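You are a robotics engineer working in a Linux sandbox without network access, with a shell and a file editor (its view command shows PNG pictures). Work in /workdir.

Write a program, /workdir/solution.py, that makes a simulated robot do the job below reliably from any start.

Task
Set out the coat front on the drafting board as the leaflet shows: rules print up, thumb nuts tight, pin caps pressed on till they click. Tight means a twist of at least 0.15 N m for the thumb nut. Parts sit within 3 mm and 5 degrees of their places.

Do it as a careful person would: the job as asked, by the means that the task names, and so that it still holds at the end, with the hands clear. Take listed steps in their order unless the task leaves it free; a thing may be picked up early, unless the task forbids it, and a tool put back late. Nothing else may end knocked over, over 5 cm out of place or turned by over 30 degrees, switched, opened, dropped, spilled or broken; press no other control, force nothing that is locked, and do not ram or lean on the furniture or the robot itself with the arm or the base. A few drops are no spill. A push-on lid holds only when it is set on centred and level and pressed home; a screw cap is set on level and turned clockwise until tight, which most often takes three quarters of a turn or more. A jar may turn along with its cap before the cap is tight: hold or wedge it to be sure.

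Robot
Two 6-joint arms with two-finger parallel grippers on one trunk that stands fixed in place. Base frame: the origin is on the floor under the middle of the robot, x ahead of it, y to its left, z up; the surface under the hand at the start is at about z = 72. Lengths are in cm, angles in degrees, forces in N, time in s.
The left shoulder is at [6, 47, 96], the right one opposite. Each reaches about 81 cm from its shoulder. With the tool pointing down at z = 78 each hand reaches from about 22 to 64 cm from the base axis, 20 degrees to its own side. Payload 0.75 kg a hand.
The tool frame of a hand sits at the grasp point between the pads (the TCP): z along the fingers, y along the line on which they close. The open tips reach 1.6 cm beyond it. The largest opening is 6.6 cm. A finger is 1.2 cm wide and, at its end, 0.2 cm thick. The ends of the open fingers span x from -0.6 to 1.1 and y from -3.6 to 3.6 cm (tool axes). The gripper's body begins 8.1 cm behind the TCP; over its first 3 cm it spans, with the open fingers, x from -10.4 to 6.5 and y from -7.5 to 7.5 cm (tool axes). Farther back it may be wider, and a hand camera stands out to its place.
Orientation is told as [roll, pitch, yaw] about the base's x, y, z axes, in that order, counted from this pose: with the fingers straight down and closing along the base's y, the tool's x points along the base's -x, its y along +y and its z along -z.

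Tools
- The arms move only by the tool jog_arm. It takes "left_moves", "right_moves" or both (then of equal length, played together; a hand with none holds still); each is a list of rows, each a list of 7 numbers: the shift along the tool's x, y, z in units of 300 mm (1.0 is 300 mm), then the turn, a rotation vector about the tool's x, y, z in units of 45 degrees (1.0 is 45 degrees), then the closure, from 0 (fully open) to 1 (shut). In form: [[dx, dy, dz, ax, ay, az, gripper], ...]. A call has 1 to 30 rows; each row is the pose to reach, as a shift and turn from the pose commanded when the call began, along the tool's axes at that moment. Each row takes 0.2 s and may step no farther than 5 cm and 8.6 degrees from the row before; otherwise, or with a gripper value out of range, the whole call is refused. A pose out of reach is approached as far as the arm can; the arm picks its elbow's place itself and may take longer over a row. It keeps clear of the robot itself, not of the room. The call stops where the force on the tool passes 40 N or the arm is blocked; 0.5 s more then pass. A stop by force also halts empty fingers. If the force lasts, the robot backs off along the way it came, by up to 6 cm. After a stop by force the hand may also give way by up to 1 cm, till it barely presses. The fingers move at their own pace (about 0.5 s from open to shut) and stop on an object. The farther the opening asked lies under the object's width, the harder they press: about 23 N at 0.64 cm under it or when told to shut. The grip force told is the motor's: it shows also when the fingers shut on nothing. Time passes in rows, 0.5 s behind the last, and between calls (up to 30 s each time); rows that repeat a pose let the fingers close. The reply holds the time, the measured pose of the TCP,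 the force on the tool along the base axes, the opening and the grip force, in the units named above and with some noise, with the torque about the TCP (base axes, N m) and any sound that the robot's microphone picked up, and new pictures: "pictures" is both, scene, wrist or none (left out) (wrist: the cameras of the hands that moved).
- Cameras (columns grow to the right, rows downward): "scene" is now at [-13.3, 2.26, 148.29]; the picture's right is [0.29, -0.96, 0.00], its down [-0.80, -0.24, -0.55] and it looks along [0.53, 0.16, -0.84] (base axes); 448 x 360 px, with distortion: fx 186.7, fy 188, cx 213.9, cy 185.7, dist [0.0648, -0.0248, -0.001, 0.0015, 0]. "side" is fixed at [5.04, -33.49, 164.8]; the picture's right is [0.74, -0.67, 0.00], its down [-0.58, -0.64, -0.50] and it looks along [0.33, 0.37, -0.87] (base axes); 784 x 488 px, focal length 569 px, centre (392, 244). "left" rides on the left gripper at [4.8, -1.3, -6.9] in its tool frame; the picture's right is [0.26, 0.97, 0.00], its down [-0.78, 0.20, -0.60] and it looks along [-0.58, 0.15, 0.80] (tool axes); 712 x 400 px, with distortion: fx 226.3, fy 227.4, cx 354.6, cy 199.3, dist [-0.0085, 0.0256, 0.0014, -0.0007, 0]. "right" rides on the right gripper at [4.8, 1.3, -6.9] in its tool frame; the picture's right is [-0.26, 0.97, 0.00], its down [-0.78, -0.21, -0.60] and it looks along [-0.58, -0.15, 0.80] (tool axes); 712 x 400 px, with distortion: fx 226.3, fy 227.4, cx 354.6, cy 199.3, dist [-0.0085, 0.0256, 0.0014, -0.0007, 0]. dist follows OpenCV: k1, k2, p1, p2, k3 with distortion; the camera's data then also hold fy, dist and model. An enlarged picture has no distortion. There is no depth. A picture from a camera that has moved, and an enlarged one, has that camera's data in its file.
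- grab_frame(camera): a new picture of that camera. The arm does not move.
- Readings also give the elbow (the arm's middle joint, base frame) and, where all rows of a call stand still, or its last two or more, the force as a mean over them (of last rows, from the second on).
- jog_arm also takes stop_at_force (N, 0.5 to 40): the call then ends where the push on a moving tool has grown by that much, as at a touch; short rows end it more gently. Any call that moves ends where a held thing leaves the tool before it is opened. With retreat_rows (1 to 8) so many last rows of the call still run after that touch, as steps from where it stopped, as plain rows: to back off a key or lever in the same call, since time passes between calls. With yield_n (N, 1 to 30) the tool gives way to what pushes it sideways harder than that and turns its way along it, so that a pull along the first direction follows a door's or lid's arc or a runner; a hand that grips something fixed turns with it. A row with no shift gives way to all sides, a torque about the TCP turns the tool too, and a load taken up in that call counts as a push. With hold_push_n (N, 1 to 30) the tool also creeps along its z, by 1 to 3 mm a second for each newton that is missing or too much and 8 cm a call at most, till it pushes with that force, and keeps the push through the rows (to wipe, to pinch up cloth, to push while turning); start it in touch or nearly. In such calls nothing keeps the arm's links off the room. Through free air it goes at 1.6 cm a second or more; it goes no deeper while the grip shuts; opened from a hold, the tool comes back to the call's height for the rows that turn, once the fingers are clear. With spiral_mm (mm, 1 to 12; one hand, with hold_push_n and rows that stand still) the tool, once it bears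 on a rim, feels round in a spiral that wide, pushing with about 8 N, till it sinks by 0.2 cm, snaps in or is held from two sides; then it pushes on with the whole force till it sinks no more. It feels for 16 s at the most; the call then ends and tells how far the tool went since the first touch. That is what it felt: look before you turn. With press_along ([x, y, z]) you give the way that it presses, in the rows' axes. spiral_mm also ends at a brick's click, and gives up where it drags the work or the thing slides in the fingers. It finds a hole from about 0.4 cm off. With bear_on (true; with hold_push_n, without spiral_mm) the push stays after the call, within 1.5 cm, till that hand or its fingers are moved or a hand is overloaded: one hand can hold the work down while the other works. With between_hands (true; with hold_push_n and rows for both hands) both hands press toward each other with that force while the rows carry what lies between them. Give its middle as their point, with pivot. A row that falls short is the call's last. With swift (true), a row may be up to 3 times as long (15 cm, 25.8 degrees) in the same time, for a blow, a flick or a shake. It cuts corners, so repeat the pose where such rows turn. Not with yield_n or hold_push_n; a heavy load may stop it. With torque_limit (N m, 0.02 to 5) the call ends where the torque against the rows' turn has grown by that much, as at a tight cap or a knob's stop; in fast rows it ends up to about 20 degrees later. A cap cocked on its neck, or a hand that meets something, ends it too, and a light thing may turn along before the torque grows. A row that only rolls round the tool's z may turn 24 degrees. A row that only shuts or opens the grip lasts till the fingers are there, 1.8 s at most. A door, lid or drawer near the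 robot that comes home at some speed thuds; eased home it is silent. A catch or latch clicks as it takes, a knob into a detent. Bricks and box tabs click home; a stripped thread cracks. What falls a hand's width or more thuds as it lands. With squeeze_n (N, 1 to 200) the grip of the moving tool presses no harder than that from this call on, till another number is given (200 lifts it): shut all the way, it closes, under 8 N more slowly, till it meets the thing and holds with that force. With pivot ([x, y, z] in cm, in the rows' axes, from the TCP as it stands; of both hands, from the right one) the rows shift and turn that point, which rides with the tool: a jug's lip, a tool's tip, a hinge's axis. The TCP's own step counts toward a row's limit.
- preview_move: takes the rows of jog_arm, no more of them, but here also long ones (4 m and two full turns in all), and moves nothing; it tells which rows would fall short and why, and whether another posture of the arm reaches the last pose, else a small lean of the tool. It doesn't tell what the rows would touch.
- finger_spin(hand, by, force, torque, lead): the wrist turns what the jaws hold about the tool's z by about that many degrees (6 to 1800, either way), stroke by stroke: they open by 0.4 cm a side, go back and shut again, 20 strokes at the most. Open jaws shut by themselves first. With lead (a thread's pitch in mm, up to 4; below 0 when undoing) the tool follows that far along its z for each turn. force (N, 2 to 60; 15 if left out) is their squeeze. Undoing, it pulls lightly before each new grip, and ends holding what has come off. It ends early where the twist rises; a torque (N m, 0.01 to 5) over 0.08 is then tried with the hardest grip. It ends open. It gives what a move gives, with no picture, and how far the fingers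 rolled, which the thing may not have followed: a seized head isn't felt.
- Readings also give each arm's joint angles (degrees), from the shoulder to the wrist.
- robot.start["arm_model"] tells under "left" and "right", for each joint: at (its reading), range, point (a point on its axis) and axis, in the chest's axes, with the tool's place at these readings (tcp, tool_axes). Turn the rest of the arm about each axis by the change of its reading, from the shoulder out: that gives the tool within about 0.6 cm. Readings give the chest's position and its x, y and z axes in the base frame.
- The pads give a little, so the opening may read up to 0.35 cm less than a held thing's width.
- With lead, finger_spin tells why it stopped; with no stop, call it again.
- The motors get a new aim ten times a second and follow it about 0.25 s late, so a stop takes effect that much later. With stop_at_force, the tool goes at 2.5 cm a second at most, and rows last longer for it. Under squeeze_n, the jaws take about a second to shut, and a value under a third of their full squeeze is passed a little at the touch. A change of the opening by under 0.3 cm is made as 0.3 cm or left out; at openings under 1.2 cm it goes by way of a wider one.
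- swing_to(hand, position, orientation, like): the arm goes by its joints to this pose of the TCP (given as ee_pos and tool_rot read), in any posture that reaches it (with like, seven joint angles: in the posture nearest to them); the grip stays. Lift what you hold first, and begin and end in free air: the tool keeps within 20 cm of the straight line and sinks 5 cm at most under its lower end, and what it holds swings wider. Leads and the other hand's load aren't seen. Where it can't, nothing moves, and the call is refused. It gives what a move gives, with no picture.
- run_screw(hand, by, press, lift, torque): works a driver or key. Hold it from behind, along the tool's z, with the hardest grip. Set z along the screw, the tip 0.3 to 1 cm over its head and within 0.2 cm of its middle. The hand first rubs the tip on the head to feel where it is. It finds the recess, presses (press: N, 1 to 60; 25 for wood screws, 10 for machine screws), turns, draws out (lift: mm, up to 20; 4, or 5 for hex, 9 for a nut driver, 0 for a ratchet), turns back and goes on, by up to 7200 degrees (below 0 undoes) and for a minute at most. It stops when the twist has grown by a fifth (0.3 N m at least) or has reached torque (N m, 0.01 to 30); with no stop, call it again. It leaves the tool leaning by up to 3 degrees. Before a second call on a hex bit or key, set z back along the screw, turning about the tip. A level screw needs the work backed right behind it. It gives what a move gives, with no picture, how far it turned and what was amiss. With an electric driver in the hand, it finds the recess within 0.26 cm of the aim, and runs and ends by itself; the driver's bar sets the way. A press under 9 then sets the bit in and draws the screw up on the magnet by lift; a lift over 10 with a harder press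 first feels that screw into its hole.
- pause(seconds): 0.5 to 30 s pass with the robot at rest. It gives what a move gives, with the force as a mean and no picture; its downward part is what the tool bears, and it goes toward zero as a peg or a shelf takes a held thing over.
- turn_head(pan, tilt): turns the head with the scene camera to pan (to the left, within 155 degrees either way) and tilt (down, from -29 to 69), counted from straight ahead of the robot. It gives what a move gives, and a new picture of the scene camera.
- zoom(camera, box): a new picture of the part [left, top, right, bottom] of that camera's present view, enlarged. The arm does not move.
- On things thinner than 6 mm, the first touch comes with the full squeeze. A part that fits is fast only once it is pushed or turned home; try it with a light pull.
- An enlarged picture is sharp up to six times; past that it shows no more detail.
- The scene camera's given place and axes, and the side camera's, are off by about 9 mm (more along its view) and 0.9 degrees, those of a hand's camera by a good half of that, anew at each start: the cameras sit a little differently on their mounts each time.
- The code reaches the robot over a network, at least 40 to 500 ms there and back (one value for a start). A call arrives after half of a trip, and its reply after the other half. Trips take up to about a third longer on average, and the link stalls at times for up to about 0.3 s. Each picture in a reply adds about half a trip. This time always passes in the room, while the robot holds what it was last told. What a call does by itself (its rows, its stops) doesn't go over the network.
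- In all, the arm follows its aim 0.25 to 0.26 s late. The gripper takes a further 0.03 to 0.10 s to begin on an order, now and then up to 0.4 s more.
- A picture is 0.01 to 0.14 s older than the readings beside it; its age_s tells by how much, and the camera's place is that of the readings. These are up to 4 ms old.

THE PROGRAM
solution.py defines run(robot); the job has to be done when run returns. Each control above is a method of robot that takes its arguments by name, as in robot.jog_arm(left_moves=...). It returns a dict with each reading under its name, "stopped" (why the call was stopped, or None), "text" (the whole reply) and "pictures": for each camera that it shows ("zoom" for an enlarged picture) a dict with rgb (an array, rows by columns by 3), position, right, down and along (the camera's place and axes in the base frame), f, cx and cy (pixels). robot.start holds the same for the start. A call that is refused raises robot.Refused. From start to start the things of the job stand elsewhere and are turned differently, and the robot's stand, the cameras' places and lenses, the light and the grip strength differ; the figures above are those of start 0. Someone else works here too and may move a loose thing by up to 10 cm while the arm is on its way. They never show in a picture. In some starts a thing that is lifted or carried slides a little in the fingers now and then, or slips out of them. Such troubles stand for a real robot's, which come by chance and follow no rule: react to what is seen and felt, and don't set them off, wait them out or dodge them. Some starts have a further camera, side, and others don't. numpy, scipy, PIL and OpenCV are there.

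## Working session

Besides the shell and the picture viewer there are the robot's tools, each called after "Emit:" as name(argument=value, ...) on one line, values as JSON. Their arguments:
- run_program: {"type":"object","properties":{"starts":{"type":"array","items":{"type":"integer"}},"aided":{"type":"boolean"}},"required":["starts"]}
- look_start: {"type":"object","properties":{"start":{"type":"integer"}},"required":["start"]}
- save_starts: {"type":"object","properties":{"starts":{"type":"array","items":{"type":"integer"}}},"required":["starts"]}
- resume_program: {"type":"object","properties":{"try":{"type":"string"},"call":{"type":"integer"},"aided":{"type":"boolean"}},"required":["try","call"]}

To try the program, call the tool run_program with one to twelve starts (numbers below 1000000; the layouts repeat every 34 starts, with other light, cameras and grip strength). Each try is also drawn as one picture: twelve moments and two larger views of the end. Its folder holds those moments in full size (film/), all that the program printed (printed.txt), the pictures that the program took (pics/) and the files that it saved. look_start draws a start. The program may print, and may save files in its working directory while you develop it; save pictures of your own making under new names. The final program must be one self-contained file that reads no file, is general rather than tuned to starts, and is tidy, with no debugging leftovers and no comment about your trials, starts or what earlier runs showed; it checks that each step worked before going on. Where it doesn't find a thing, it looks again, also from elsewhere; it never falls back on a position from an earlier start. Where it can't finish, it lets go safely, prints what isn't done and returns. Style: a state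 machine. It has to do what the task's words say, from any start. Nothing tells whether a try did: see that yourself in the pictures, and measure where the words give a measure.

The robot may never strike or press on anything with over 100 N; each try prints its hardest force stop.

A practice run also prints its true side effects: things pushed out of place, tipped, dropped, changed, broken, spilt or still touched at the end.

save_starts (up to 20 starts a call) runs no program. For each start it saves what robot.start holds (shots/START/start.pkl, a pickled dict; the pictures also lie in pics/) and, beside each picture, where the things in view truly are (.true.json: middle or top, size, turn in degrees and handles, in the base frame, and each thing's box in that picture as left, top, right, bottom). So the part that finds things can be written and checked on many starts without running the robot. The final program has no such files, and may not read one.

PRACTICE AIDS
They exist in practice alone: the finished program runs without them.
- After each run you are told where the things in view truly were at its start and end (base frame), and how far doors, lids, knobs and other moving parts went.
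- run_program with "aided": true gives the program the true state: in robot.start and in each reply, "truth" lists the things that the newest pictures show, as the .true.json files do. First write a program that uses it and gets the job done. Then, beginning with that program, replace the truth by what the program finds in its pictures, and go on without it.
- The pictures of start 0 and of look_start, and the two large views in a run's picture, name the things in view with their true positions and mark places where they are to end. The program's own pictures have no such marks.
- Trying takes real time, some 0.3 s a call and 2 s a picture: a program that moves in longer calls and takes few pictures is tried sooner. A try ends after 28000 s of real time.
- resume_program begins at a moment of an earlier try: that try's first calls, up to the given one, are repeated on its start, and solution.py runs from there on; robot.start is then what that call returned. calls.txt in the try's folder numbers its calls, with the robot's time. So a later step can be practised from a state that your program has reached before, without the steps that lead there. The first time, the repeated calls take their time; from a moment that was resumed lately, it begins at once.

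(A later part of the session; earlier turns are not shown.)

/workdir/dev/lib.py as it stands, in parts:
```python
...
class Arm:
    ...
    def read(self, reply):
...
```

```bash
cd /workdir; python3 - <<'E'
import glob,re
n=0;quiet=0
for f in sorted(glob.glob('runs/0[345]*/out.txt')):
    if f<'runs/037': continue
    L=open(f).read().splitlines()
    for i,l in enumerate(L):
        if 'checkpoint' in l and ' PRESS ' in l and ('rule' in l or 'template' in l):
            blk=[]
            for m in L[i+1:i+12]:
                if m.startswith('=='): break
                blk.append(m)
            n+=1
            if not any('push' in b or 'MISHAP' in b for b in blk): quiet+=1; continue
            out=[]
            for b in blk:
                v=re.findall(r'\[([^\]]*)\]',b)
                if 'press' in b and v: out.append(' '.join(b.split()[1:4])+' z%s F%s'%(v[0].split()[2],v[1].split()[2]))
                elif ('push' in b or 'rubbed' in b) and v: out.append('%s z%s F%s'%(b.split()[0][0],v[0].split()[2],v[1].split()[2]))
                elif 'TOUCH' in b: out.append(b.split('rule')[-1].strip())
                elif 'MISHAP' in b: out.append('SPIKE '+(re.findall(r'at (\d+ N)',b) or [''])[0])
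            print(f[5:-8],l.split()[-2],' | '.join(out))
print(n,quiet)
E
```

```text
037_start34 long left tilt 5 z-1.5 F4.1 | p z-1.8 F8.7 | p z-1.81 F12.1 | p z-1.71 F11.8
037_start34 long left tilt 5 z-0.67 F2.6 | p z-1.77 F5.1 | p z-1.95 F7.5 | p z-1.95 F11.2
037_start34 long left tilt 5 z-0.23 F3.6 | p z-2.53 F4. | p z-2.64 F7.8 | p z-2.63 F9.4
037_start39 long left tilt 30 z3.03 F4.8 | p z-2.45 F3.4 | p z-4.92 F6. | p z-5.03 F8.
037_start42 long left tilt 15 z1.12 F3.6 | p z0.59 F5.8 | p z0.51 F7.6 | p z-5.9 F6.7
037_start46 pocket left tilt 0 z-0.11 F5.5 | p z-0.21 F8.7 | p z-0.21 F13.2 | p z-0.22 F13.2
037_start47 long left tilt 0 z-0.07 F4. | p z-3.28 F4.4 | p z-3.28 F5. | p z-3.38 F9.9
037_start54 armhole left tilt 15 z-0.15 F3.1 | p z-2.1 F4.7 | p z-2.3 F8.4 | p z-2.47 F9.2
042_start40 top left tilt 0 z2.66 F3.5 | p z0.86 F5.2 | r z0.76 F5. | p z0.66 F7.9 | r z0.78 F8.7 | (13.5, -6.5) 0.02
042_start40 pocket left tilt 0 z2.02 F11.9 | p z2.02 F15.7 | r z1.81 F20.4 | p z1.81 F21.6 | r z1.81 F20.4 | (-12.5, -6.5) 0.00
042_start40 pocket left tilt 5 z1.78 F6.3 | p z1.59 F12.5 | r z1.71 F11.7 | p z1.6 F13.7 | r z1.2 F15.6 | (-12.5, 6.5) -0.00
042_start40 lapel left tilt 0 z0.04 F6.9 | p z-0.25 F7.2 | r z-0.45 F9.4 | p z-0.45 F13.3 | r z-0.85 F12.2 | (-7.1, -6.5) 0.10
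042_start40 armhole left tilt 0 z-0.7 F4.4 | p z-3.3 F4.5 | r z-4.73 F3.9 | p z-4.72 F6.5 | r z-6.43 F8. | TOUCH armhole template (2.1, 6.5) -0.29
042_start40 armhole left tilt 5 z-1.75 F3.5 | p z-2.53 F6.5 | r z-3.84 F6.8 | p z-3.84 F8.7 | r z-4.34 F10. | TOUCH armhole template (2.1, 6.5) -0.09
042_start40 armhole left tilt 5 z0.71 F3.6 | p z-3.21 F4.1 | r z-4.83 F5.2 | p z-4.83 F6.4 | r z-6.95 F5.5 | TOUCH armhole template (2.1, 6.5) -0.37
042_start40 armhole left tilt 0 z-0.34 F3.6 | p z-3.93 F3.7 | r z-5.78 F4.3 | p z-5.87 F8.5 | r z-6.08 F9.3 | TOUCH armhole template (2.1, 6.5) -0.19
042_start40 armhole left tilt 0 z-0.55 F3.4 | p z-5.66 F4.3 | r z-7.19 F4.3 | p z-7.09 F7.3 | r z-7.7 F5.3 | TOUCH armhole template (2.1, 6.5) -0.34
042_start40 armhole left tilt 0 z0.07 F3.7 | p z-1.13 F6.5 | r z-1.03 F6.9 | p z-1.13 F12.6 | r z-1.04 F11. | TOUCH armhole template (13.5, 6.5) 0.19
042_start40 armhole left tilt 0 z2.14 F7.7 | p z2.04 F10.2 | r z1.96 F10.6 | p z1.96 F10.6 | r z1.85 F13. | TOUCH armhole template (13.5, 6.5) 0.19
042_start40 armhole left tilt 0 z-0.32 F3.9 | p z-1.01 F8.2 | r z-1.92 F9. | p z-1.91 F10. | r z-2.12 F10.1 | TOUCH armhole template (2.1, 6.5) 0.01
042_start40 armhole left tilt 0 z0.31 F3.7 | p z-1.69 F5. | r z-3.62 F7. | p z-3.62 F8.4 | r z-3.71 F8.6 | TOUCH armhole template (2.1, 6.5) 0.03
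042_start40 armhole left tilt 0 z0.47 F2.3 | p z-1.03 F3.5 | r z-1.55 F2.9 | p z-1.74 F5.1 | r z-2.87 F5.7 | TOUCH armhole template (2.1, 6.5) 0.04
042_start40 armhole left tilt 0 z-1.2 F3.8 | p z-1.4 F7.3 | r z-2.71 F6.8 | p z-2.81 F10.7 | r z-3.12 F11.3 | TOUCH armhole template (2.1, 6.5) 0.01
042_start40 armhole left tilt 0 z-2.82 F2.9 | p z-3.51 F6.5 | r z-5.45 F6.9 | p z-5.55 F9.3 | r z-6.95 F9.5 | TOUCH armhole template (2.1, 6.5) -0.29
042_start40 armhole left tilt 0 z-1.03 F3.7 | p z-2.74 F5.6 | r z-3.66 F5.3 | p z-3.66 F8.1 | r z-3.86 F7.5 | TOUCH armhole template (2.1, 6.5) 0.06
042_start40 armhole left tilt 0 z-1.05 F3.5 | p z-2.74 F2.6 | r z-4.16 F4.8 | p z-4.25 F7.1 | r z-4.86 F9.4 | TOUCH armhole template (2.1, 6.5) -0.06
042_start40 armhole left tilt 0 z-0.73 F2.9 | p z-1.54 F5.6 | r z-2.06 F5.9 | p z-2.15 F8.8 | r z-2.26 F7.8 | TOUCH armhole template (2.1, 6.5) 0.17
042_start40 armhole left tilt 0 z-0.25 F2.5 | p z-2.75 F4.9 | r z-3.37 F4.2 | p z-3.47 F8.1 | r z-4.16 F6.7 | TOUCH armhole template (2.1, 6.5) -0.06
042_start40 armhole left tilt 0 z0.32 F3.5 | p z-2.38 F2. | r z-3.38 F4.1 | p z-3.38 F4.1 | r z-3.99 F7.7 | TOUCH armhole template (2.1, 6.5) -0.03
042_start40 armhole left tilt 0 z-1.81 F4.3 | p z-3.4 F5.5 | r z-4.32 F5.8 | p z-4.42 F8.8 | r z-4.92 F9.4 | TOUCH armhole template (2.1, 6.5) -0.08
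042_start40 armhole left tilt 0 z-1.4 F3.1 | p z-4.29 F5.4 | r z-5.72 F6. | p z-6.11 F9.3 | r z-7.73 F9. | TOUCH armhole template (2.1, 6.5) -0.39
042_start40 armhole left tilt 0 z0.18 F3.3 | p z-0.01 F5.2 | r z-1.56 F6. | p z-1.94 F7.8 | r z-1.85 F7.3 | TOUCH armhole template (13.5, 6.5) 0.16
042_start41 top left tilt 0 z1.08 F4.6 | p z1.04 F6.4 | r z1.25 F4.5 | p z1.27 F8.4 | r z1.25 F8.6 | (13.5, -6.5) 0.03
042_start41 pocket left tilt 0 z1.35 F11.9 | p z1.32 F13.8 | r z1.14 F15.8 | p z1.24 F18.9 | r z1.24 F19.1 | (-12.5, -6.5) -0.03
042_start41 pocket left tilt 0 z0.72 F9. | p z0.72 F9.6 | r z0.99 F6.9 | p z0.89 F9.7 | r z0.89 F8.3 | (-12.5, 6.5) -0.02
042_start41 armhole left tilt 5 z2.35 F2.8 | p z0.61 F5.1 | r z0.48 F5. | p z0.36 F8.6 | r z0.58 F8.2 | TOUCH armhole template (13.5, 6.5) 0.04
042_start49 top left tilt 5 z1.38 F3.1 | p z0.88 F5.2 | r z0.86 F3.7 | p z0.67 F8.2 | r z0.79 F6.6 | (13.5, -6.5) 0.00
042_start49 pocket left tilt 0 z1.79 F10.4 | p z1.69 F11.5 | r z1.61 F13.7 | p z1.58 F16. | r z1.7 F12.6 | (-12.5, -6.5) 0.03
042_start49 pocket left tilt 0 z1.51 F5.1 | p z1.41 F6.3 | r z1.35 F4. | p z1.25 F8.8 | r z1.44 F6.9 | (-12.5, 6.5) 0.01
042_start49 armhole left tilt 15 z0.25 F3.2 | p z-0.02 F5.3 | r z-0.98 F5.4 | p z-1.38 F8.8 | r z-1.48 F8.4 | TOUCH armhole template (13.5, 6.5) -0.16
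042_start50 top left tilt 0 z1.5 F3.4 | p z0.59 F5.3 | r z0.72 F3.5 | p z0.62 F7.7 | r z0.71 F7. | (13.5, -6.5) 0.03
042_start50 pocket left tilt 0 z1.39 F7.3 | p z1.39 F9.8 | r z1.4 F10.1 | p z1.28 F11.6 | r z1.19 F13.3 | (-12.5, -6.5) -0.01
042_start50 pocket left tilt 5 z1.57 F6.9 | p z1.47 F9.7 | r z1.22 F9.6 | p z1.21 F11.8 | r z1.23 F11.6 | (-12.5, 6.5) -0.01
042_start50 armhole left tilt 5 z1.13 F5.4 | p z1.15 F8.2 | r z0.91 F6.7 | p z0.91 F9.6 | r z1. F11.2 | TOUCH armhole template (13.5, 6.5) 0.08
042_start51 top left tilt 5 z0.21 F4.9 | p z0.11 F8.9 | r z0.08 F9.2 | p z-0.02 F10.4 | r z-0.3 F11.8 | (13.5, -6.5) -0.05
042_start51 pocket left tilt 0 z1.36 F10. | p z1.03 F12.4 | r z-0.85 F2.8 | p z-0.95 F6.6 | r z-1.07 F8.4 | (-12.5, -6.5) -0.02
042_start51 pocket left tilt 5 z1.36 F5.8 | p z1.15 F9. | r z1.06 F9.9 | p z0.96 F13.6 | r z0.91 F14.1 | (-12.5, 6.5) -0.07
042_start51 armhole left tilt 0 z0.9 F9. | p z0.69 F11.2 | r z0.68 F8.7 | p z0.58 F11.7 | r z0.7 F11.6 | TOUCH armhole template (13.5, 6.5) 0.02
042_start52 long left tilt 10 z0.79 F3.2 | p z-2.85 F4. | r z-2.87 F3.6 | p z-2.96 F6.1 | r z-3.17 F6.7 | (13.5, 6.5) -0.05
042_start52 top left tilt 5 z0.52 F5.5 | p z0.42 F8.5 | r z0.46 F8.7 | p z0.36 F9.4 | r z0.3 F11. | (13.5, -6.5) -0.05
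042_start52 long left tilt 10 z1.35 F2.6 | p z-1.02 F3. | r z-2.88 F3.7 | p z-3.11 F5.5 | r z-2.98 F3.7 | (13.5, 6.5) -0.01
042_start52 long left tilt 10 z2.27 F2.4 | p z-3.06 F4.8 | r z-3.07 F4. | p z-3.28 F5.9 | r z-3.05 F6.9 | (13.5, 6.5) 0.00
042_start52 long left tilt 10 z1.05 F3.1 | p z-2.22 F5.3 | r z-2.11 F4.7 | p z-2.18 F8. | r z-2.08 F8. | (13.5, 6.5) -0.01
042_start52 long left tilt 10 z0.86 F3.1 | p z-1.1 F3.5 | r z-2.87 F2.7 | p z-3.19 F5.4 | r z-3. F3.9 | (13.5, 6.5) -0.00
042_start52 long left tilt 0 z-1.98 F3.2 | p z-3.89 F4.4 | r z-3.95 F3.3 | p z-4.02 F7.8 | r z-4.09 F6.9 | (13.5, -6.5) -0.02
042_start52 long left tilt 0 z-0.92 F2.9 | p z-3.59 F5.8 | r z-3.47 F4.3 | p z-3.64 F8.3 | r z-3.72 F6.8 | (13.5, -6.5) -0.03
042_start56 long left tilt 0 z-1.08 F2.8 | p z-2.68 F4.7 | r z-2.6 F4.9 | p z-2.49 F8. | r z-2.69 F6.6 | (13.5, -6.5) 0.00
042_start56 top left tilt 0 z0.09 F4.6 | p z-0.02 F8.6 | r z0.18 F9.6 | p z0.17 F12.2 | r z0.27 F12.5 | (13.5, -6.5) 0.00
042_start56 pocket left tilt 0 z1.6 F10.3 | p z1.6 F13.1 | r z1.5 F13.2 | p z1.5 F17.3 | r z1.5 F16.4 | (-12.5, -6.5) -0.05
042_start56 pocket left tilt 5 z1.13 F6. | SPIKE 103 N
042_start56 pocket left tilt 0 z1.54 F7.4 | p z1.45 F9.3 | r z1.96 F9.6 | p z1.96 F11. | r z1.77 F10.3 | (-12.5, 6.5) 0.01
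042_start56 armhole left tilt 10 z0.47 F3.9 | p z-0.34 F6.4 | r z-0.23 F8.1 | p z-0.22 F10.1 | r z-0.31 F9.8 | TOUCH armhole template (13.5, 6.5) -0.11
042_start57 long left tilt 15 z0.79 F4.7 | p z-3.6 F3.8 | r z-10.51 F-0.6 | (13.5, 6.5) 0.02
042_start57 long left tilt 5 z1.28 F5.4 | p z1.27 F9.1 | r z-5.32 F2.7 | p z-5.42 F7.2 | r z-5.22 F6.4 | (13.5, -6.5) -0.01
042_start57 long left tilt 0 z-0.62 F3. | p z-3.72 F5. | r z-3.71 F3.2 | p z-3.72 F4.7 | r z-3.71 F5. | (13.5, -6.5) -0.04
042_start57 top left tilt 10 z3.43 F2.9 | p z-0.44 F4.4 | r z-0.17 F2.4 | p z-0.36 F7.1 | r z-0.38 F5.3 | (13.5, -6.5) -0.07
042_start57 pocket left tilt 0 z1.14 F12.1 | p z1.14 F14.7 | r z1.04 F14.9 | p z1.15 F17.5 | r z1.15 F16.2 | (-12.5, -6.5) -0.04
042_start57 pocket left tilt 5 z1.52 F8.7 | p z1.31 F12.3 | r z1.32 F11.6 | p z1.31 F14.8 | r z1.31 F16.3 | (-12.5, 6.5) -0.02
042_start57 armhole left tilt 15 z-0.36 F2.5 | p z-0.55 F4.8 | r z-1.46 F4.3 | p z-1.67 F6.7 | r z-3.37 F8.1 | TOUCH armhole template (13.5, 6.5) -0.12
042_start57 armhole left tilt 15 z-0.24 F2.8 | p z-2.44 F4.6 | r z-5.56 F2.1 | p z-8.28 F3.8 | r z-11.96 F1.8 | TOUCH armhole template (13.5, 6.5) -0.88
042_start68 top left tilt 0 z1.11 F4.7 | p z0.21 F6.5 | r z0.23 F4.3 | p z0.31 F6.4 | r z0.21 F7.4 | (13.5, -6.5) -0.04
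042_start68 pocket right tilt 15 z2.16 F3.8 | p z2.15 F7. | r z2.03 F3.8 | p z1.95 F6.4 | r z1.91 F5.9 | (-12.5, -6.5) 0.04
042_start68 pocket right tilt 0 z0.58 F3.9 | p z0.47 F7.1 | r z0.48 F7.9 | p z0.38 F11.2 | r z0.15 F12.9 | (-12.5, 6.5) 0.02
042_start68 armhole left tilt 0 z-0.05 F6.5 | p z-0.04 F10.8 | r z-0.34 F10.2 | p z-0.34 F12.7 | r z-0.63 F11. | TOUCH armhole template (13.5, 6.5) -0.08
042_start72 top left tilt 0 z0.78 F3.4 | p z-0.22 F8.4 | r z-0.19 F5.5 | p z-0.19 F8.4 | r z-0.24 F11.4 | (13.5, -6.5) -0.06
042_start72 pocket right tilt 35 z1.36 F4.5 | p z1.28 F6.5 | r z-0.75 F6.6 | p z-0.74 F7.5 | r z-0.74 F9.7 | (-12.5, -6.5) 0.01
042_start72 pocket right tilt 20 z1.45 F4. | p z1.36 F6.6 | r z1.48 F7.8 | p z1.31 F10.3 | r z1.1 F10.9 | (-12.5, 6.5) -0.05
042_start72 armhole left tilt 5 z-0.49 F4.5 | p z-0.8 F7.2 | r z-0.9 F8.6 | p z-0.9 F9.8 | r z-0.89 F11.2 | TOUCH armhole template (13.5, 6.5) -0.03
042_start76 top left tilt 20 z0.28 F5.9 | p z0.1 F9.5 | r z0.07 F5.2 | p z0.08 F9.4 | r z-0.17 F10. | (13.5, -6.5) -0.09
042_start76 pocket left tilt 0 z2.09 F6.4 | p z2.09 F11.5 | r z1.89 F11.6 | p z1.99 F12.6 | r z1.97 F14.2 | (-12.5, -6.5) 0.22
042_start76 pocket left tilt 5 z2.16 F9.8 | p z2.18 F13.3 | r z1.94 F11.7 | p z1.94 F15.7 | r z0.1 F12.4 | (-12.5, -6.5) -0.03
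042_start76 pocket left tilt 0 z1.33 F5.9 | p z1.24 F10.9 | r z1.41 F5.9 | p z1.43 F7.8 | r z1.42 F11.7 | (-12.5, 6.5) -0.03
042_start76 armhole left tilt 10 z1.36 F3.1 | p z-0.51 F6.3 | r z-0.35 F4.6 | p z-0.57 F8.2 | r z-0.87 F8. | TOUCH armhole template (13.5, 6.5) -0.05
042_start81 long left tilt 5 z1.28 F4.5 | p z1.58 F7.1 | r z-4.02 F0.9 | p z-5.63 F3.4 | r z-10.42 F0.6 | (13.5, 6.5) -0.01
042_start81 top left tilt 0 z1.86 F3.1 | p z0.66 F6.7 | r z0.96 F4.5 | p z0.96 F5.6 | r z0.96 F7. | (13.5, -6.5) 0.01
042_start81 pocket left tilt 5 z1.52 F17.3 | p z1.52 F17.9 | r z1.85 F10.7 | p z1.75 F13.8 | r z1.75 F14. | (-12.5, -6.5) -0.01
042_start81 pocket left tilt 0 z1.6 F10.2 | p z1.6 F12.9 | r z1.81 F9.5 | p z1.9 F10.1 | r z1.58 F15.2 | (-12.5, 6.5) 0.04
042_start81 armhole left tilt 0 z0.84 F5.7 | p z0.74 F9.4 | r z0.97 F5.7 | p z0.87 F8.4 | r z1.07 F8.3 | TOUCH armhole template (13.5, 6.5) 0.08
047_start62 long left tilt 0 z0.5 F3.4 | p z0.39 F8.9 | p z0.4 F9.7 | r z-5.85 F1.8 | (13.5, -6.5) 0.04
047_start62 armhole left tilt 10 z1.24 F2.6 | p z0.77 F3.7 | TOUCH armhole template (13.5, 6.5) 0.09
050_start102 long left tilt 5 z0.58 F6.1 | p z0.48 F9.3 | p z0.38 F10.1 | r z-8.03 F1.4 | p z-8.13 F2. | r z-8.75 F2.3 | (13.5, 6.5) 0.19
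050_start74 pocket left tilt 0 z1.46 F13.9 | p z1.37 F16.3 | p z1.37 F18.2 | r z1.36 F15.8 | p z1.36 F20.3 | r z1.38 F20.3 | (-12.5, -6.5) 0.20
050_start74 pocket left tilt 0 z1.89 F12.9 | p z1.89 F16.5 | p z1.9 F15.7 | r z1.8 F14.5 | p z1.8 F17.4 | r z1.81 F15.2 | (-12.5, -6.5) 0.20
050_start74 pocket left tilt 0 z1.32 F11.1 | p z1.22 F16.3 | p z1.32 F17. | r z1.23 F12.6 | p z1.23 F14.8 | r z1.35 F13.7 | (-12.5, -6.5) 0.20
050_start74 pocket left tilt 0 z1.6 F10.9 | p z1.6 F11.8 | p z1.3 F15.8 | r z1.52 F12.2 | p z1.52 F15.7 | r z1.22 F16.5 | (-12.5, -6.5) 0.20
050_start74 pocket left tilt 5 z1.31 F9.5 | p z1.11 F15.3 | p z1.01 F18.8 | r z1. F14.5 | p z1.01 F16.7 | r z1.01 F14.4 | (-12.5, -6.5) 0.16
050_start86 top left tilt 5 z0.7 F6.2 | p z0.5 F8.7 | p z0.4 F10.1 | (13.5, -6.5) 0.12
050_start86 armhole left tilt 15 z-0.46 F2.6 | p z-3.12 F5.3 | TOUCH armhole template (13.5, 6.5) -0.02
050_start90 armhole left tilt 0 z-1.08 F3.5 | p z-3.19 F6.2 | TOUCH armhole template (2.1, 6.5) 0.05
050_start98 pocket left tilt 5 z2.59 F6.9 | SPIKE 121 N
050_start98 armhole left tilt 5 z3.4 F2.6 | p z0.69 F5.5 | TOUCH armhole template (13.5, 6.5) -0.00
142 41
```

```bash
cd /workdir; python3 tmp/v2.py 3 640 'runs/050_start90/v/015[5678]*' 'runs/050_start90/v/016[1234]*' 'runs/050_start106/v/022[78]*' 'runs/050_start106/v/023[27]*'; python3 -c "
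from PIL import Image; print(Image.open('tmp/m1.png').size)"; cat tmp/picfit.py | head -30; grep -n "FINGER\b\|^PAD\|^TIP\|^BODY" src/10_geometry.py; grep -n -A12 "def finger_points" src/10_geometry.py; grep -n -B2 -A16 "^def rule\|^def straight\|^LONG" src/50_parts.py | head -60
```

```text
(1920, 1436)
import sys,glob,os,json
os.environ['OFFLINE']='1'
sys.path[:0]=['dev','tmp']
from lib import *
def job_at(run, call):
    fs=sorted(glob.glob(f'runs/{run}/ck/0*.pkl')); f=[f for f in fs if int(f[-9:-4])<=call][-1]
    return unpickle(f)
def pic_view(run, f, job):
    d=json.load(open(f[:-4]+'.json')); d['rgb']=cv2.imread(f)[...,::-1]
    v=View(d); arm=[a for a in job.hands.arms if a.name in f][0]
    told=v.told@inv(arm.mount); v.q=inverse(arm.shoulder,told)[0]; v.mount=arm.mount; v.opening=3.0
    arm.load=None; arm.place_view(v); return v
if __name__=='__main__':
    run=sys.argv[1]
    for f in sorted(glob.glob(f'runs/{run}/pics/*_left.png')+glob.glob(f'runs/{run}/pics/*_right.png'), key=lambda f:int(os.path.basename(f).split('_')[0])):
        n=int(os.path.basename(f).split('_')[0])
        if not int(sys.argv[2])<=n<=int(sys.argv[3]): continue
        job=job_at(run,n); v=pic_view(run,f,job)
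        b=fit_edges(v,job.board,job.board.T,stiffness(.5,1),(6,3,2)); v.camera=job.board.T@inv(b.T)@v.camera; v.tool=job.board.T@inv(b.T)@v.tool
        th=[t for t in job.things if t.shape.name==sys.argv[4] and t.place][0]
        fit=th.shape.fit(v,th.T,th.shape.doubt(th.T,.05,.3,3),(6,3,2))
        if fit.in_sight>.5: print(n,os.path.basename(f),b.agreeing,'%.2f %.2f'%(fit.merit,fit.in_sight),(apply(fit.T,th.shape.holes)-apply(th.T,th.shape.holes))[:,2]*10, apply(inv(job.board.T)@th.T,th.shape.holes)[:,1])
130:TIP, PAD = 1.6, 0.33  # the middle of the fingertips, along the tool's z and x
164:FINGER = np.array([[-8.1, 2.7, 0.9, 2.7], [-4.5, 2.8, 0.62, 2.6], [-2.0, 1.85, 0.36, 1.7],
169:    return [np.interp(z, FINGER[:, 0], FINGER[:, k]) for k in (1, 2, 3)]
183:BODY = np.vstack([grid([-3.3, 3.3], np.linspace(-7.5, 7.5, 7), [-8.1]), grid([5.0], [-2.5, 0, 2.5], [-6.8]),
172:def finger_points(opening, play=0.0):
173-    """Points on the fingers, in the tool frame, as they open by play from the given opening."""
174-    sections = []
175-    for z in (TIP, 1.0, 0.3, -0.5, -1.4, -2.4, -3.4, -4.5):
176-        half, inner, outer = finger_section(z)
177-        faces = opening / 2 + np.array([inner, outer + play / 2])
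178-        sections.append(grid(PAD + half * np.linspace(-1, 1, 3 if z > 0 else 4), np.r_[faces, -faces], [z]))
179-    return np.vstack(sections)
180-
181-
182-# Points on the gripper's body, its camera, its cable bracket and the wrist.
183-BODY = np.vstack([grid([-3.3, 3.3], np.linspace(-7.5, 7.5, 7), [-8.1]), grid([5.0], [-2.5, 0, 2.5], [-6.8]),
184-                  grid([6.6], [-2.5, 0, 2.5], [-8.3]), grid([-10.8, -8], [-2.3, 0, 2.3], [-10, -14]),
366-
367-
368:def rule(name, length, holes, *colour):
369-    spine = [(x, 0) for x in np.linspace(-0.44, 0.44, 15) * length]
370-    return Plate(name, rectangle((0, 0), length, 2.0), spine, 2.0, holes, *colour)
371-
372-
373:LONG = rule('long rule', 28.8, [-13, -7.6, 1.6, 13], (0.59, -0.70), 0.65)
374-TOP_RULE = rule('top rule', 16.2, [-6.5, -0.4, 6.5], (0, 0), 1, (5.2, 9))
375-CHEST_RULE = rule('chest rule', 16.2, [-6.5, 6.5], (0.85, -0.11), 0.4)
376-WAIST_RULE = rule('waist rule', 16.2, [-6.5, 6.5], (-0.42, 0.36), 0.4)
377-POCKET_RULE = rule('pocket rule', 16.2, [-6.5, 6.5], (0.09, -0.85), 0.3)
378-LAPEL = rule('lapel rule', 23.9, [-10.74, 10.74], (-0.6, -0.48), 0.6)
379-ARMHOLE = armhole((0.36, 0.62), 0.25)
380-NUT = Round('thumb nut', [[(1.3, 0.5), (1.3, 1.5)], [(0.6, 0), (0.6, 0.5)]], 12, [1.3, -0.33], [-0.33], (0.27, -1.15), 0.5, (0, 9), 0.6)
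381-CAP = Round('pin cap', [[(0.8, 0), (0.8, 1.5), (0.773, 1.6), (0.7, 1.673), (0.6, 1.7)]], 32, [], [-0.33], (0.06, -0.07), 1, (3.0, 4.75))
382-PEG = Round('button peg', [[(0.8, 1.2), (0.8, 2.75), (0.767, 2.875), (0.675, 2.967), (0.55, 3.0)],
383-                           [(0.26, 0), (0.4, 0.1), (0.4, 1.2)]], 32, [], [], (0.45, 0.2), 0.22)
```

View /workdir/tmp/m1.png

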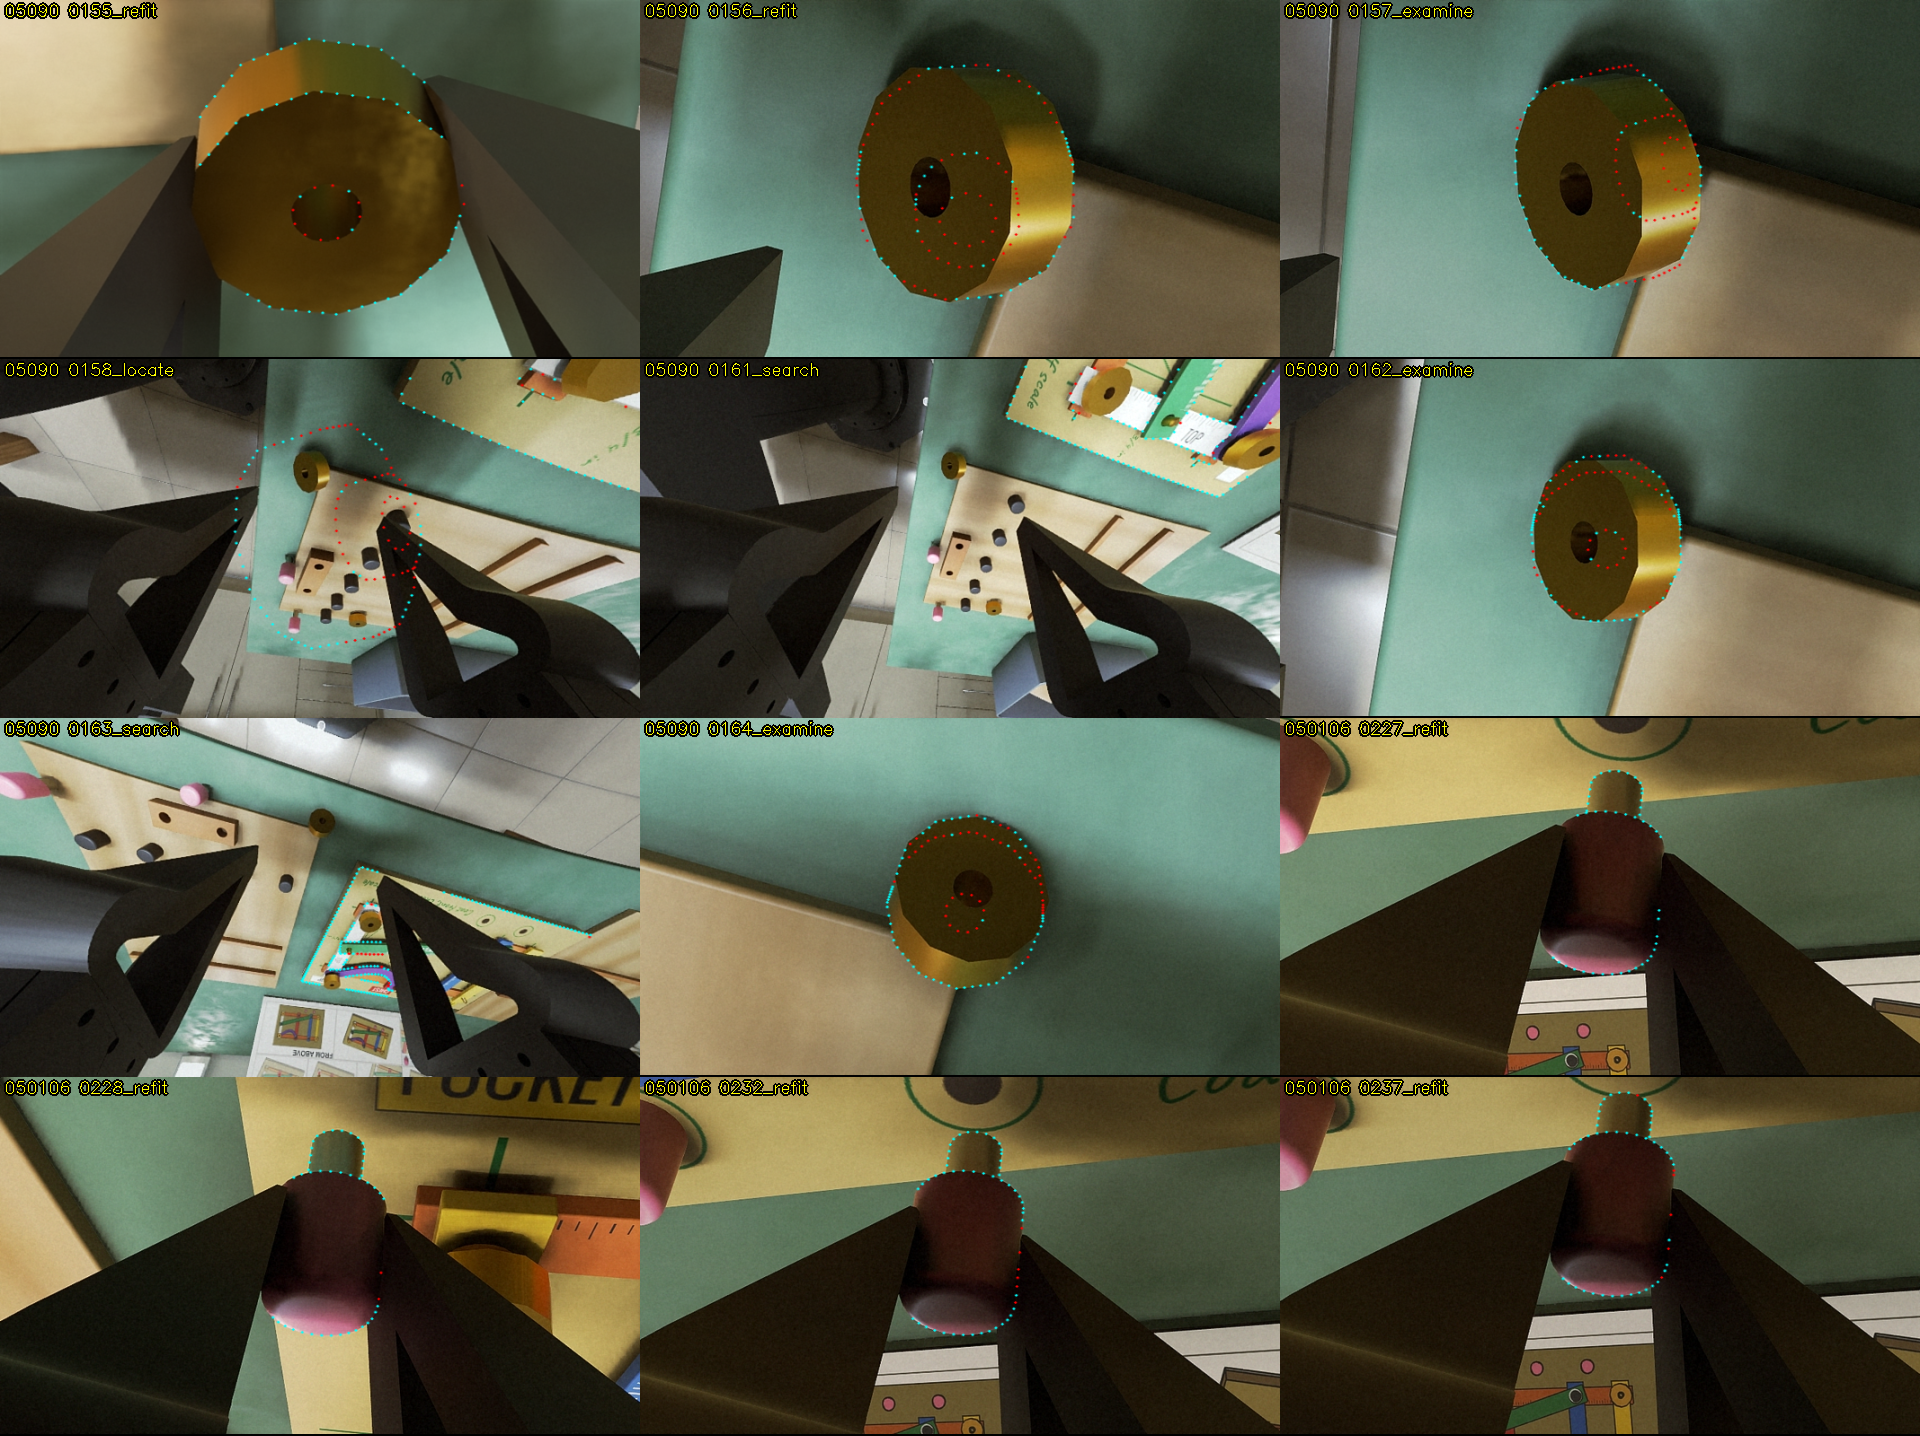

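```bash
cd /workdir; sed -n 205,352p src/50_parts.py; sed -n 60,145p src/20_view.py
```

```text
        return fit


class Round(Shape):
    """A turned part: a coloured body and what sticks out below it, each given by its profile of (radius, z)."""
    looseness = np.array([1, 1, 15])

    def __init__(self, name, profiles, sides, top, bottom, *colour):
        super().__init__(name, *colour)
        self.sides = sides
        self.pieces = [np.vstack([np.c_[circle((0, 0), r, sides), np.full(sides, z)] for r, z in profile]) for profile in profiles]
        self.radius, self.base, self.height = self.pieces[0][:, 0].max(), profiles[0][0][1], profiles[0][-1][1]
        self.width, self.middle, self.holes = 2 * self.radius, UP * (self.base + self.height) / 2, np.zeros((1, 3))
        self.leeway = 0.7 * (self.height - self.base) / 2
        self.faces = [[(polyline(circle((0, 0), abs(r), sides)[::int(np.sign(r))], 0.14, True) + np.r_[z * UP, np.zeros(6)],
                        self.CREASE if r > 0 else self.HOLE) for r in radii] for radii, z in ((top, self.height), (bottom, 0))]
        cells = grid(*[np.arange(-1.3, 1.31, 0.13)] * 2, np.linspace(0, self.height, 21))
        bounds = np.array([point for profile in profiles[::-1] for point in profile]).T
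        self.surface = cells[np.hypot(*cells.T[:2]) <= np.interp(cells[:, 2], bounds[1], bounds[0])]
        self.inner = self.middle + grid(*[[-0.45, 0, 0.45]] * 2, [-0.2, 0.2]) * self.radius
        self.hull = np.vstack(self.pieces)[::sides // 4]
        firm = grid(np.arange(-180, 180, 5) * DEG, [0, 0.55] if self.height > 2 else [0], [0.35])
        shallow = grid(np.arange(-180, 180, 15) * DEG, [0], [-0.2])  # for a part that lies against something
        tilt, above, depth = np.vstack([firm, shallow]).T[..., None]
        R = tool_down(SPINS, tilt)
        self.holds = poses(R, self.middle + above[..., None] * UP - R @ [PAD, 0, TIP] + depth[..., None] * R[..., 2])
        self.hold_costs = (8 * above + 12 * (depth < 0)).ravel()

    def hulls(self, view, T):
        for piece in self.pieces:
            pixels = view.project(apply(T, piece)).astype(np.float32)
            order = cv2.convexHull(pixels, returnPoints=False).ravel()
            yield piece[order], pixels[order]

    def edges(self, view, T):
        hulls, groups = list(self.hulls(view, T)), []
        eye = apply(inv(T), view.camera[:3, 3])[2]
        in_front = 0 if eye > self.base else len(hulls) - 1

        def depth_in(hull, rows):
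            return np.array([cv2.pointPolygonTest(hull[1], tuple(u), True) for u in view.project(apply(T, rows[:, :3]))])

        for k, (corners, _) in enumerate(hulls):
            steps = np.roll(corners, -1, 0) - corners
            ends = np.cumsum(np.linalg.norm(steps, axis=1))
            marks = np.arange(0.07, ends[-1], 0.14)
            at = np.searchsorted(ends, marks)
            along = steps[at] / np.linalg.norm(steps[at], axis=1, keepdims=True)
            points = corners[at] + steps[at] - along * (ends[at] - marks)[:, None]
            rows = np.c_[points, along, points - corners.mean(0)]
            if k != in_front:
                rows = rows[depth_in(hulls[in_front], rows) < -1.5]
            groups.append((rows, self.BARE if k else self.OUTLINE))
        if not -1 < eye < self.height + 1:
            groups += [(rows[depth_in(hulls[0], rows) > 3], kind) for rows, kind in self.faces[int(eye < 0)]]
        return visible(view, T, groups)

    def merit(self, view, fit):
        """From 0 to 1: how well outline, other edges and colour bear the fit out."""
        outline, others = fit.agrees[fit.kinds == self.OUTLINE], fit.agrees[fit.kinds != self.OUTLINE]
        fit.in_sight = view.shows(apply(fit.T, self.hull)).mean()
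        fit.parts = outline.sum() / (len(outline) + 2), (others.sum() + 3) / (len(others) + 4), self.tint(view, apply(fit.T, self.inner))  #D
        return (outline.sum() / (len(outline) + 2) * min(1.0, 0.6 + 0.5 * (others.sum() + 3) / (len(others) + 4))
                * min(1.0, 0.35 + 1.5 * self.tint(view, apply(fit.T, self.inner))))

    def paint(self, mask, view, T):
        for _, pixels in self.hulls(view, T):
            fill(mask, pixels)

    def spots(self, view, centre, half):
        """Middles of round patches of the colour within half of centre; best first."""
        scale = 5
        plan, points = likeness_plan(self, view, centre + self.middle, half, scale)
        blob = cv2.GaussianBlur(plan, (0, 0), 0.55 * self.radius * scale) - cv2.GaussianBlur(plan, (0, 0), 1.5 * self.radius * scale)
        return [points[row, column] for value, row, column in peaks(blob, 12, int(1.6 * self.radius * scale)) if value > 0.07]

    def attitudes(self, view, middle, reaches, spread=0.8, leans=(90,)):
        """Fits of the part around a middle: upright, upside down, and leaning by so many degrees in every direction."""
        turns = [np.eye(3), rot(0, np.pi)] + [rot(2, yaw) @ rot(1, lean) for lean, yaw in grid(leans, range(0, 360, 30)) * DEG]
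        for k, R in enumerate(turns):
            T = pose(R, middle - R @ self.middle)
            yield self.fit(view, T, self.doubt(T, spread, spread, 2 if k < 2 else 12), reaches)

    def examine(self, view, T, ground):
        """The part near T in an enlarged picture, in whichever attitude suits it best; it may lie on ground."""
        middle, eye = self.middle_of(T), view.camera[:3, 3]
        fits = [self.fit(view, start, self.doubt(start, 0.3, 0.8, 3), (14, 7, 4, 2)) for start in (T, self.flipped(T))]
        if max(fits).merit < 0.85 or abs(T[2, 2]) < 0.95:
            fits += self.attitudes(view, middle, (18, 9, 4, 2), 0.5)
        if max(fits).merit < 0.8:
            resting = eye + (middle - eye) * (ground + 0.85 - eye[2]) / (middle[2] - eye[2])
            leans = (90, 25) if self is PEG and ground > BOARD_Z else (90,)  # a peg may be wedged in its hole
            for spot in [resting] + self.spots(view, resting - self.middle, 2.4)[:1]:
                for reaches in ((18, 9, 4, 2), (32, 16, 8, 4, 2)):
                    fits += self.attitudes(view, spot, reaches, 0.4, leans)
        return max(fits, key=self.support)

    def flipped(self, T):
        return T @ pose(rot(0, np.pi), 2 * self.middle)

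    def support(self, fit):
        """Ranks rival attitudes: edges beyond the outline count for one, and none reaches below the table."""
        others = fit.agrees[fit.kinds != self.OUTLINE]
        sunk = max(0, TABLE_Z - 0.5 - apply(fit.T, self.hull)[:, 2].min())
        return fit.merit + 0.1 * np.tanh((2.5 * others.sum() - 1.5 * len(others)) / 20) + 0.02 * fit.T[2, 2] - 0.2 * sunk

    def detect(self, view, centre, half):
        """Fits of the part within half of centre, which is at the height of what it lies on."""
        fits = []
        for spot in self.spots(view, centre, half):
            tried = []
            for fit in self.attitudes(view, spot, (5, 3, 2)):
                tried.append(fit)
                if not 0.25 < tried[0].merit < 0.8:
                    break
            fits.append(max(tried, key=self.support))
        return fits


def hole_share(fit):
    holes = fit.agrees[fit.kinds == Shape.HOLE]
    return holes.sum() / (len(holes) + 1)


def visible(view, T, groups):
    """Edge points in sight as fit_edges takes them, from groups of (rows, kind)."""
    rows = np.vstack([group for group, _ in groups])
    kinds = np.concatenate([np.full(len(group), kind) for group, kind in groups])
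    seen = view.shows(apply(T, rows[:, :3]), 0.08)
    return rows[seen, :3], rows[seen, 3:6], rows[seen, 6:], kinds[seen]


def fill(mask, pixels):
    cv2.fillPoly(mask, [np.round(np.clip(pixels, -3000, 3000) * 16).astype(np.int32)], 1, shift=4)


def peaks(image, count, apart):
    image = image.copy()
    for _ in range(count):
        row, column = np.unravel_index(image.argmax(), image.shape)
        yield image[row, column], row, column
        cv2.circle(image, (int(column), int(row)), apart, -1, -1)


def likeness_plan(shape, view, centre, half, scale):
    """Seen from above, how like the shape's colour each point is; 0 where it is out of sight."""
    logs, points = view.plan(view.log, centre, half, scale)
    coarse = points[::3, ::3]
        return cv2.remap(image, pixels[..., 0], pixels[..., 1], cv2.INTER_LINEAR, borderMode=cv2.BORDER_REPLICATE)

    def plan(self, image, centre, half, scale):
        """The level square around centre seen from above (rows along x), and its points."""
        steps = np.arange(-round(half * scale), round(half * scale) + 1) / scale
        points = grid(steps, steps, [0]).reshape(len(steps), len(steps), 3) + centre
        return self.sample(image, self.project(points)), points


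class Fit:
    """A pose fitted to a picture, with its information matrix and the share of edges that agree."""

    def __init__(self, T, information=np.zeros((6, 6)), kinds=np.zeros(0, int), agrees=np.zeros(0, bool)):
        self.T, self.information, self.kinds, self.agrees = T, information, kinds, agrees
        self.seen, self.agreeing = len(agrees), int(agrees.sum())
        self.share = self.agreeing / max(self.seen, 1)
        self.merit = self.in_sight = 0.0

    def __lt__(self, other):
        return self.merit < other.merit


def fit_edges(view, model, T, prior, reaches, anchor=None):
    """Moves the pose T until the model's edges lie on the picture's.

    The model gives edge points with their direction and outward normal, and scores the
    profiles across them. prior ties the pose to anchor; reaches are search widths in pixels.
    """
    anchor = T if anchor is None else anchor
    for reach in reaches:
        points, along, outward, kinds = model.edges(view, T)
        if len(points) < 6:
            return Fit(T)
        world = apply(T, points)
        pixels = view.project(world)
        slope = np.stack([view.project(world + 1e-3 * e) - pixels for e in np.eye(3)], -1) * 1e3
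        tangent = np.einsum('nij,nj->ni', slope, along @ T[:3, :3].T)
        tangent /= np.linalg.norm(tangent, axis=1, keepdims=True) + 1e-9
        normal = tangent[:, ::-1] * [-1, 1]
        scale = np.einsum('ni,nij,nj->n', normal, slope, outward @ T[:3, :3].T)
        normal *= np.where(scale < 0, -1, 1)[:, None]
        offsets = np.arange(-reach - 6, reach + 6.1, 0.5)
        line = pixels[:, None] + normal[:, None] * offsets[:, None]
        profiles = sum(view.sample(model.image(view), line + side * tangent[:, None]) for side in (-1, 0, 1)) / 3
        score, strength = model.score(profiles, np.arange(12, len(offsets) - 12), kinds, np.abs(scale))
        before, at, after = score[:, :-2], score[:, 1:-1], score[:, 2:]
        peaks = np.where((at >= before) & (at > after), strength[:, 1:-1], 0)
        places = offsets[13:-13] + 0.25 * np.clip((after - before) / np.maximum(2 * at - before - after, 1e-6), -1, 1)
        gradient = np.einsum('ni,nij->nj', normal, slope)
        spread, rows = max(0.3 * reach, 0.8), np.arange(len(points))
        for _ in range(4):
            world = apply(T, points)
            now = ((view.project(world) - pixels) * normal).sum(1)
            votes = peaks * np.exp(-0.5 * ((places - now[:, None]) / spread) ** 2)
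            best = votes.argmax(1)
            miss, vote = places[rows, best] - now, votes[rows, best]
            weight = vote / (vote + 0.15) / (spread ** 2 + miss ** 2)
            J = np.c_[gradient, np.cross(world - T[:3, 3], gradient)]
            information = J.T @ (J * weight[:, None])
            T = nudged(T, np.linalg.solve(information + prior, J.T @ (weight * miss) + prior @ twist_between(T, anchor)))
    agrees = (vote > 0.1) & (np.abs(miss) < 1.0 + view.focal[0] / 2000)
    fit = Fit(T, information, kinds, agrees)
    fit.marks = (view.project(apply(T, points)), agrees)  #D
    return fit


def polyline(corners, step, closed=False):
    """Evenly spaced points along a plane polyline with their direction and right-hand normal."""
    corners = np.array(corners, float)
    pieces = []
    for a, b in zip(corners, np.roll(corners, -1, 0)[:None if closed else -1]):
        length = np.linalg.norm(b - a)
        count = max(1, round(length / step))
        d = (b - a) / length
        xy = a + (np.arange(count)[:, None] + 0.5) / count * (b - a)
        pieces.append(np.c_[xy, np.tile([0, d[0], d[1], 0, d[1], -d[0], 0], (count, 1))])
    return np.vstack(pieces)


def circle(centre, radius, count, start=0.0, sweep=2 * np.pi):
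    angles = start + sweep * np.arange(count) / count
    return np.array(centre) + radius * np.c_[np.cos(angles), np.sin(angles)]


def rectangle(centre, length, width):
    return np.array(centre) + np.array([[1, 1], [-1, 1], [-1, -1], [1, -1]]) * [length / 2, width / 2]
```

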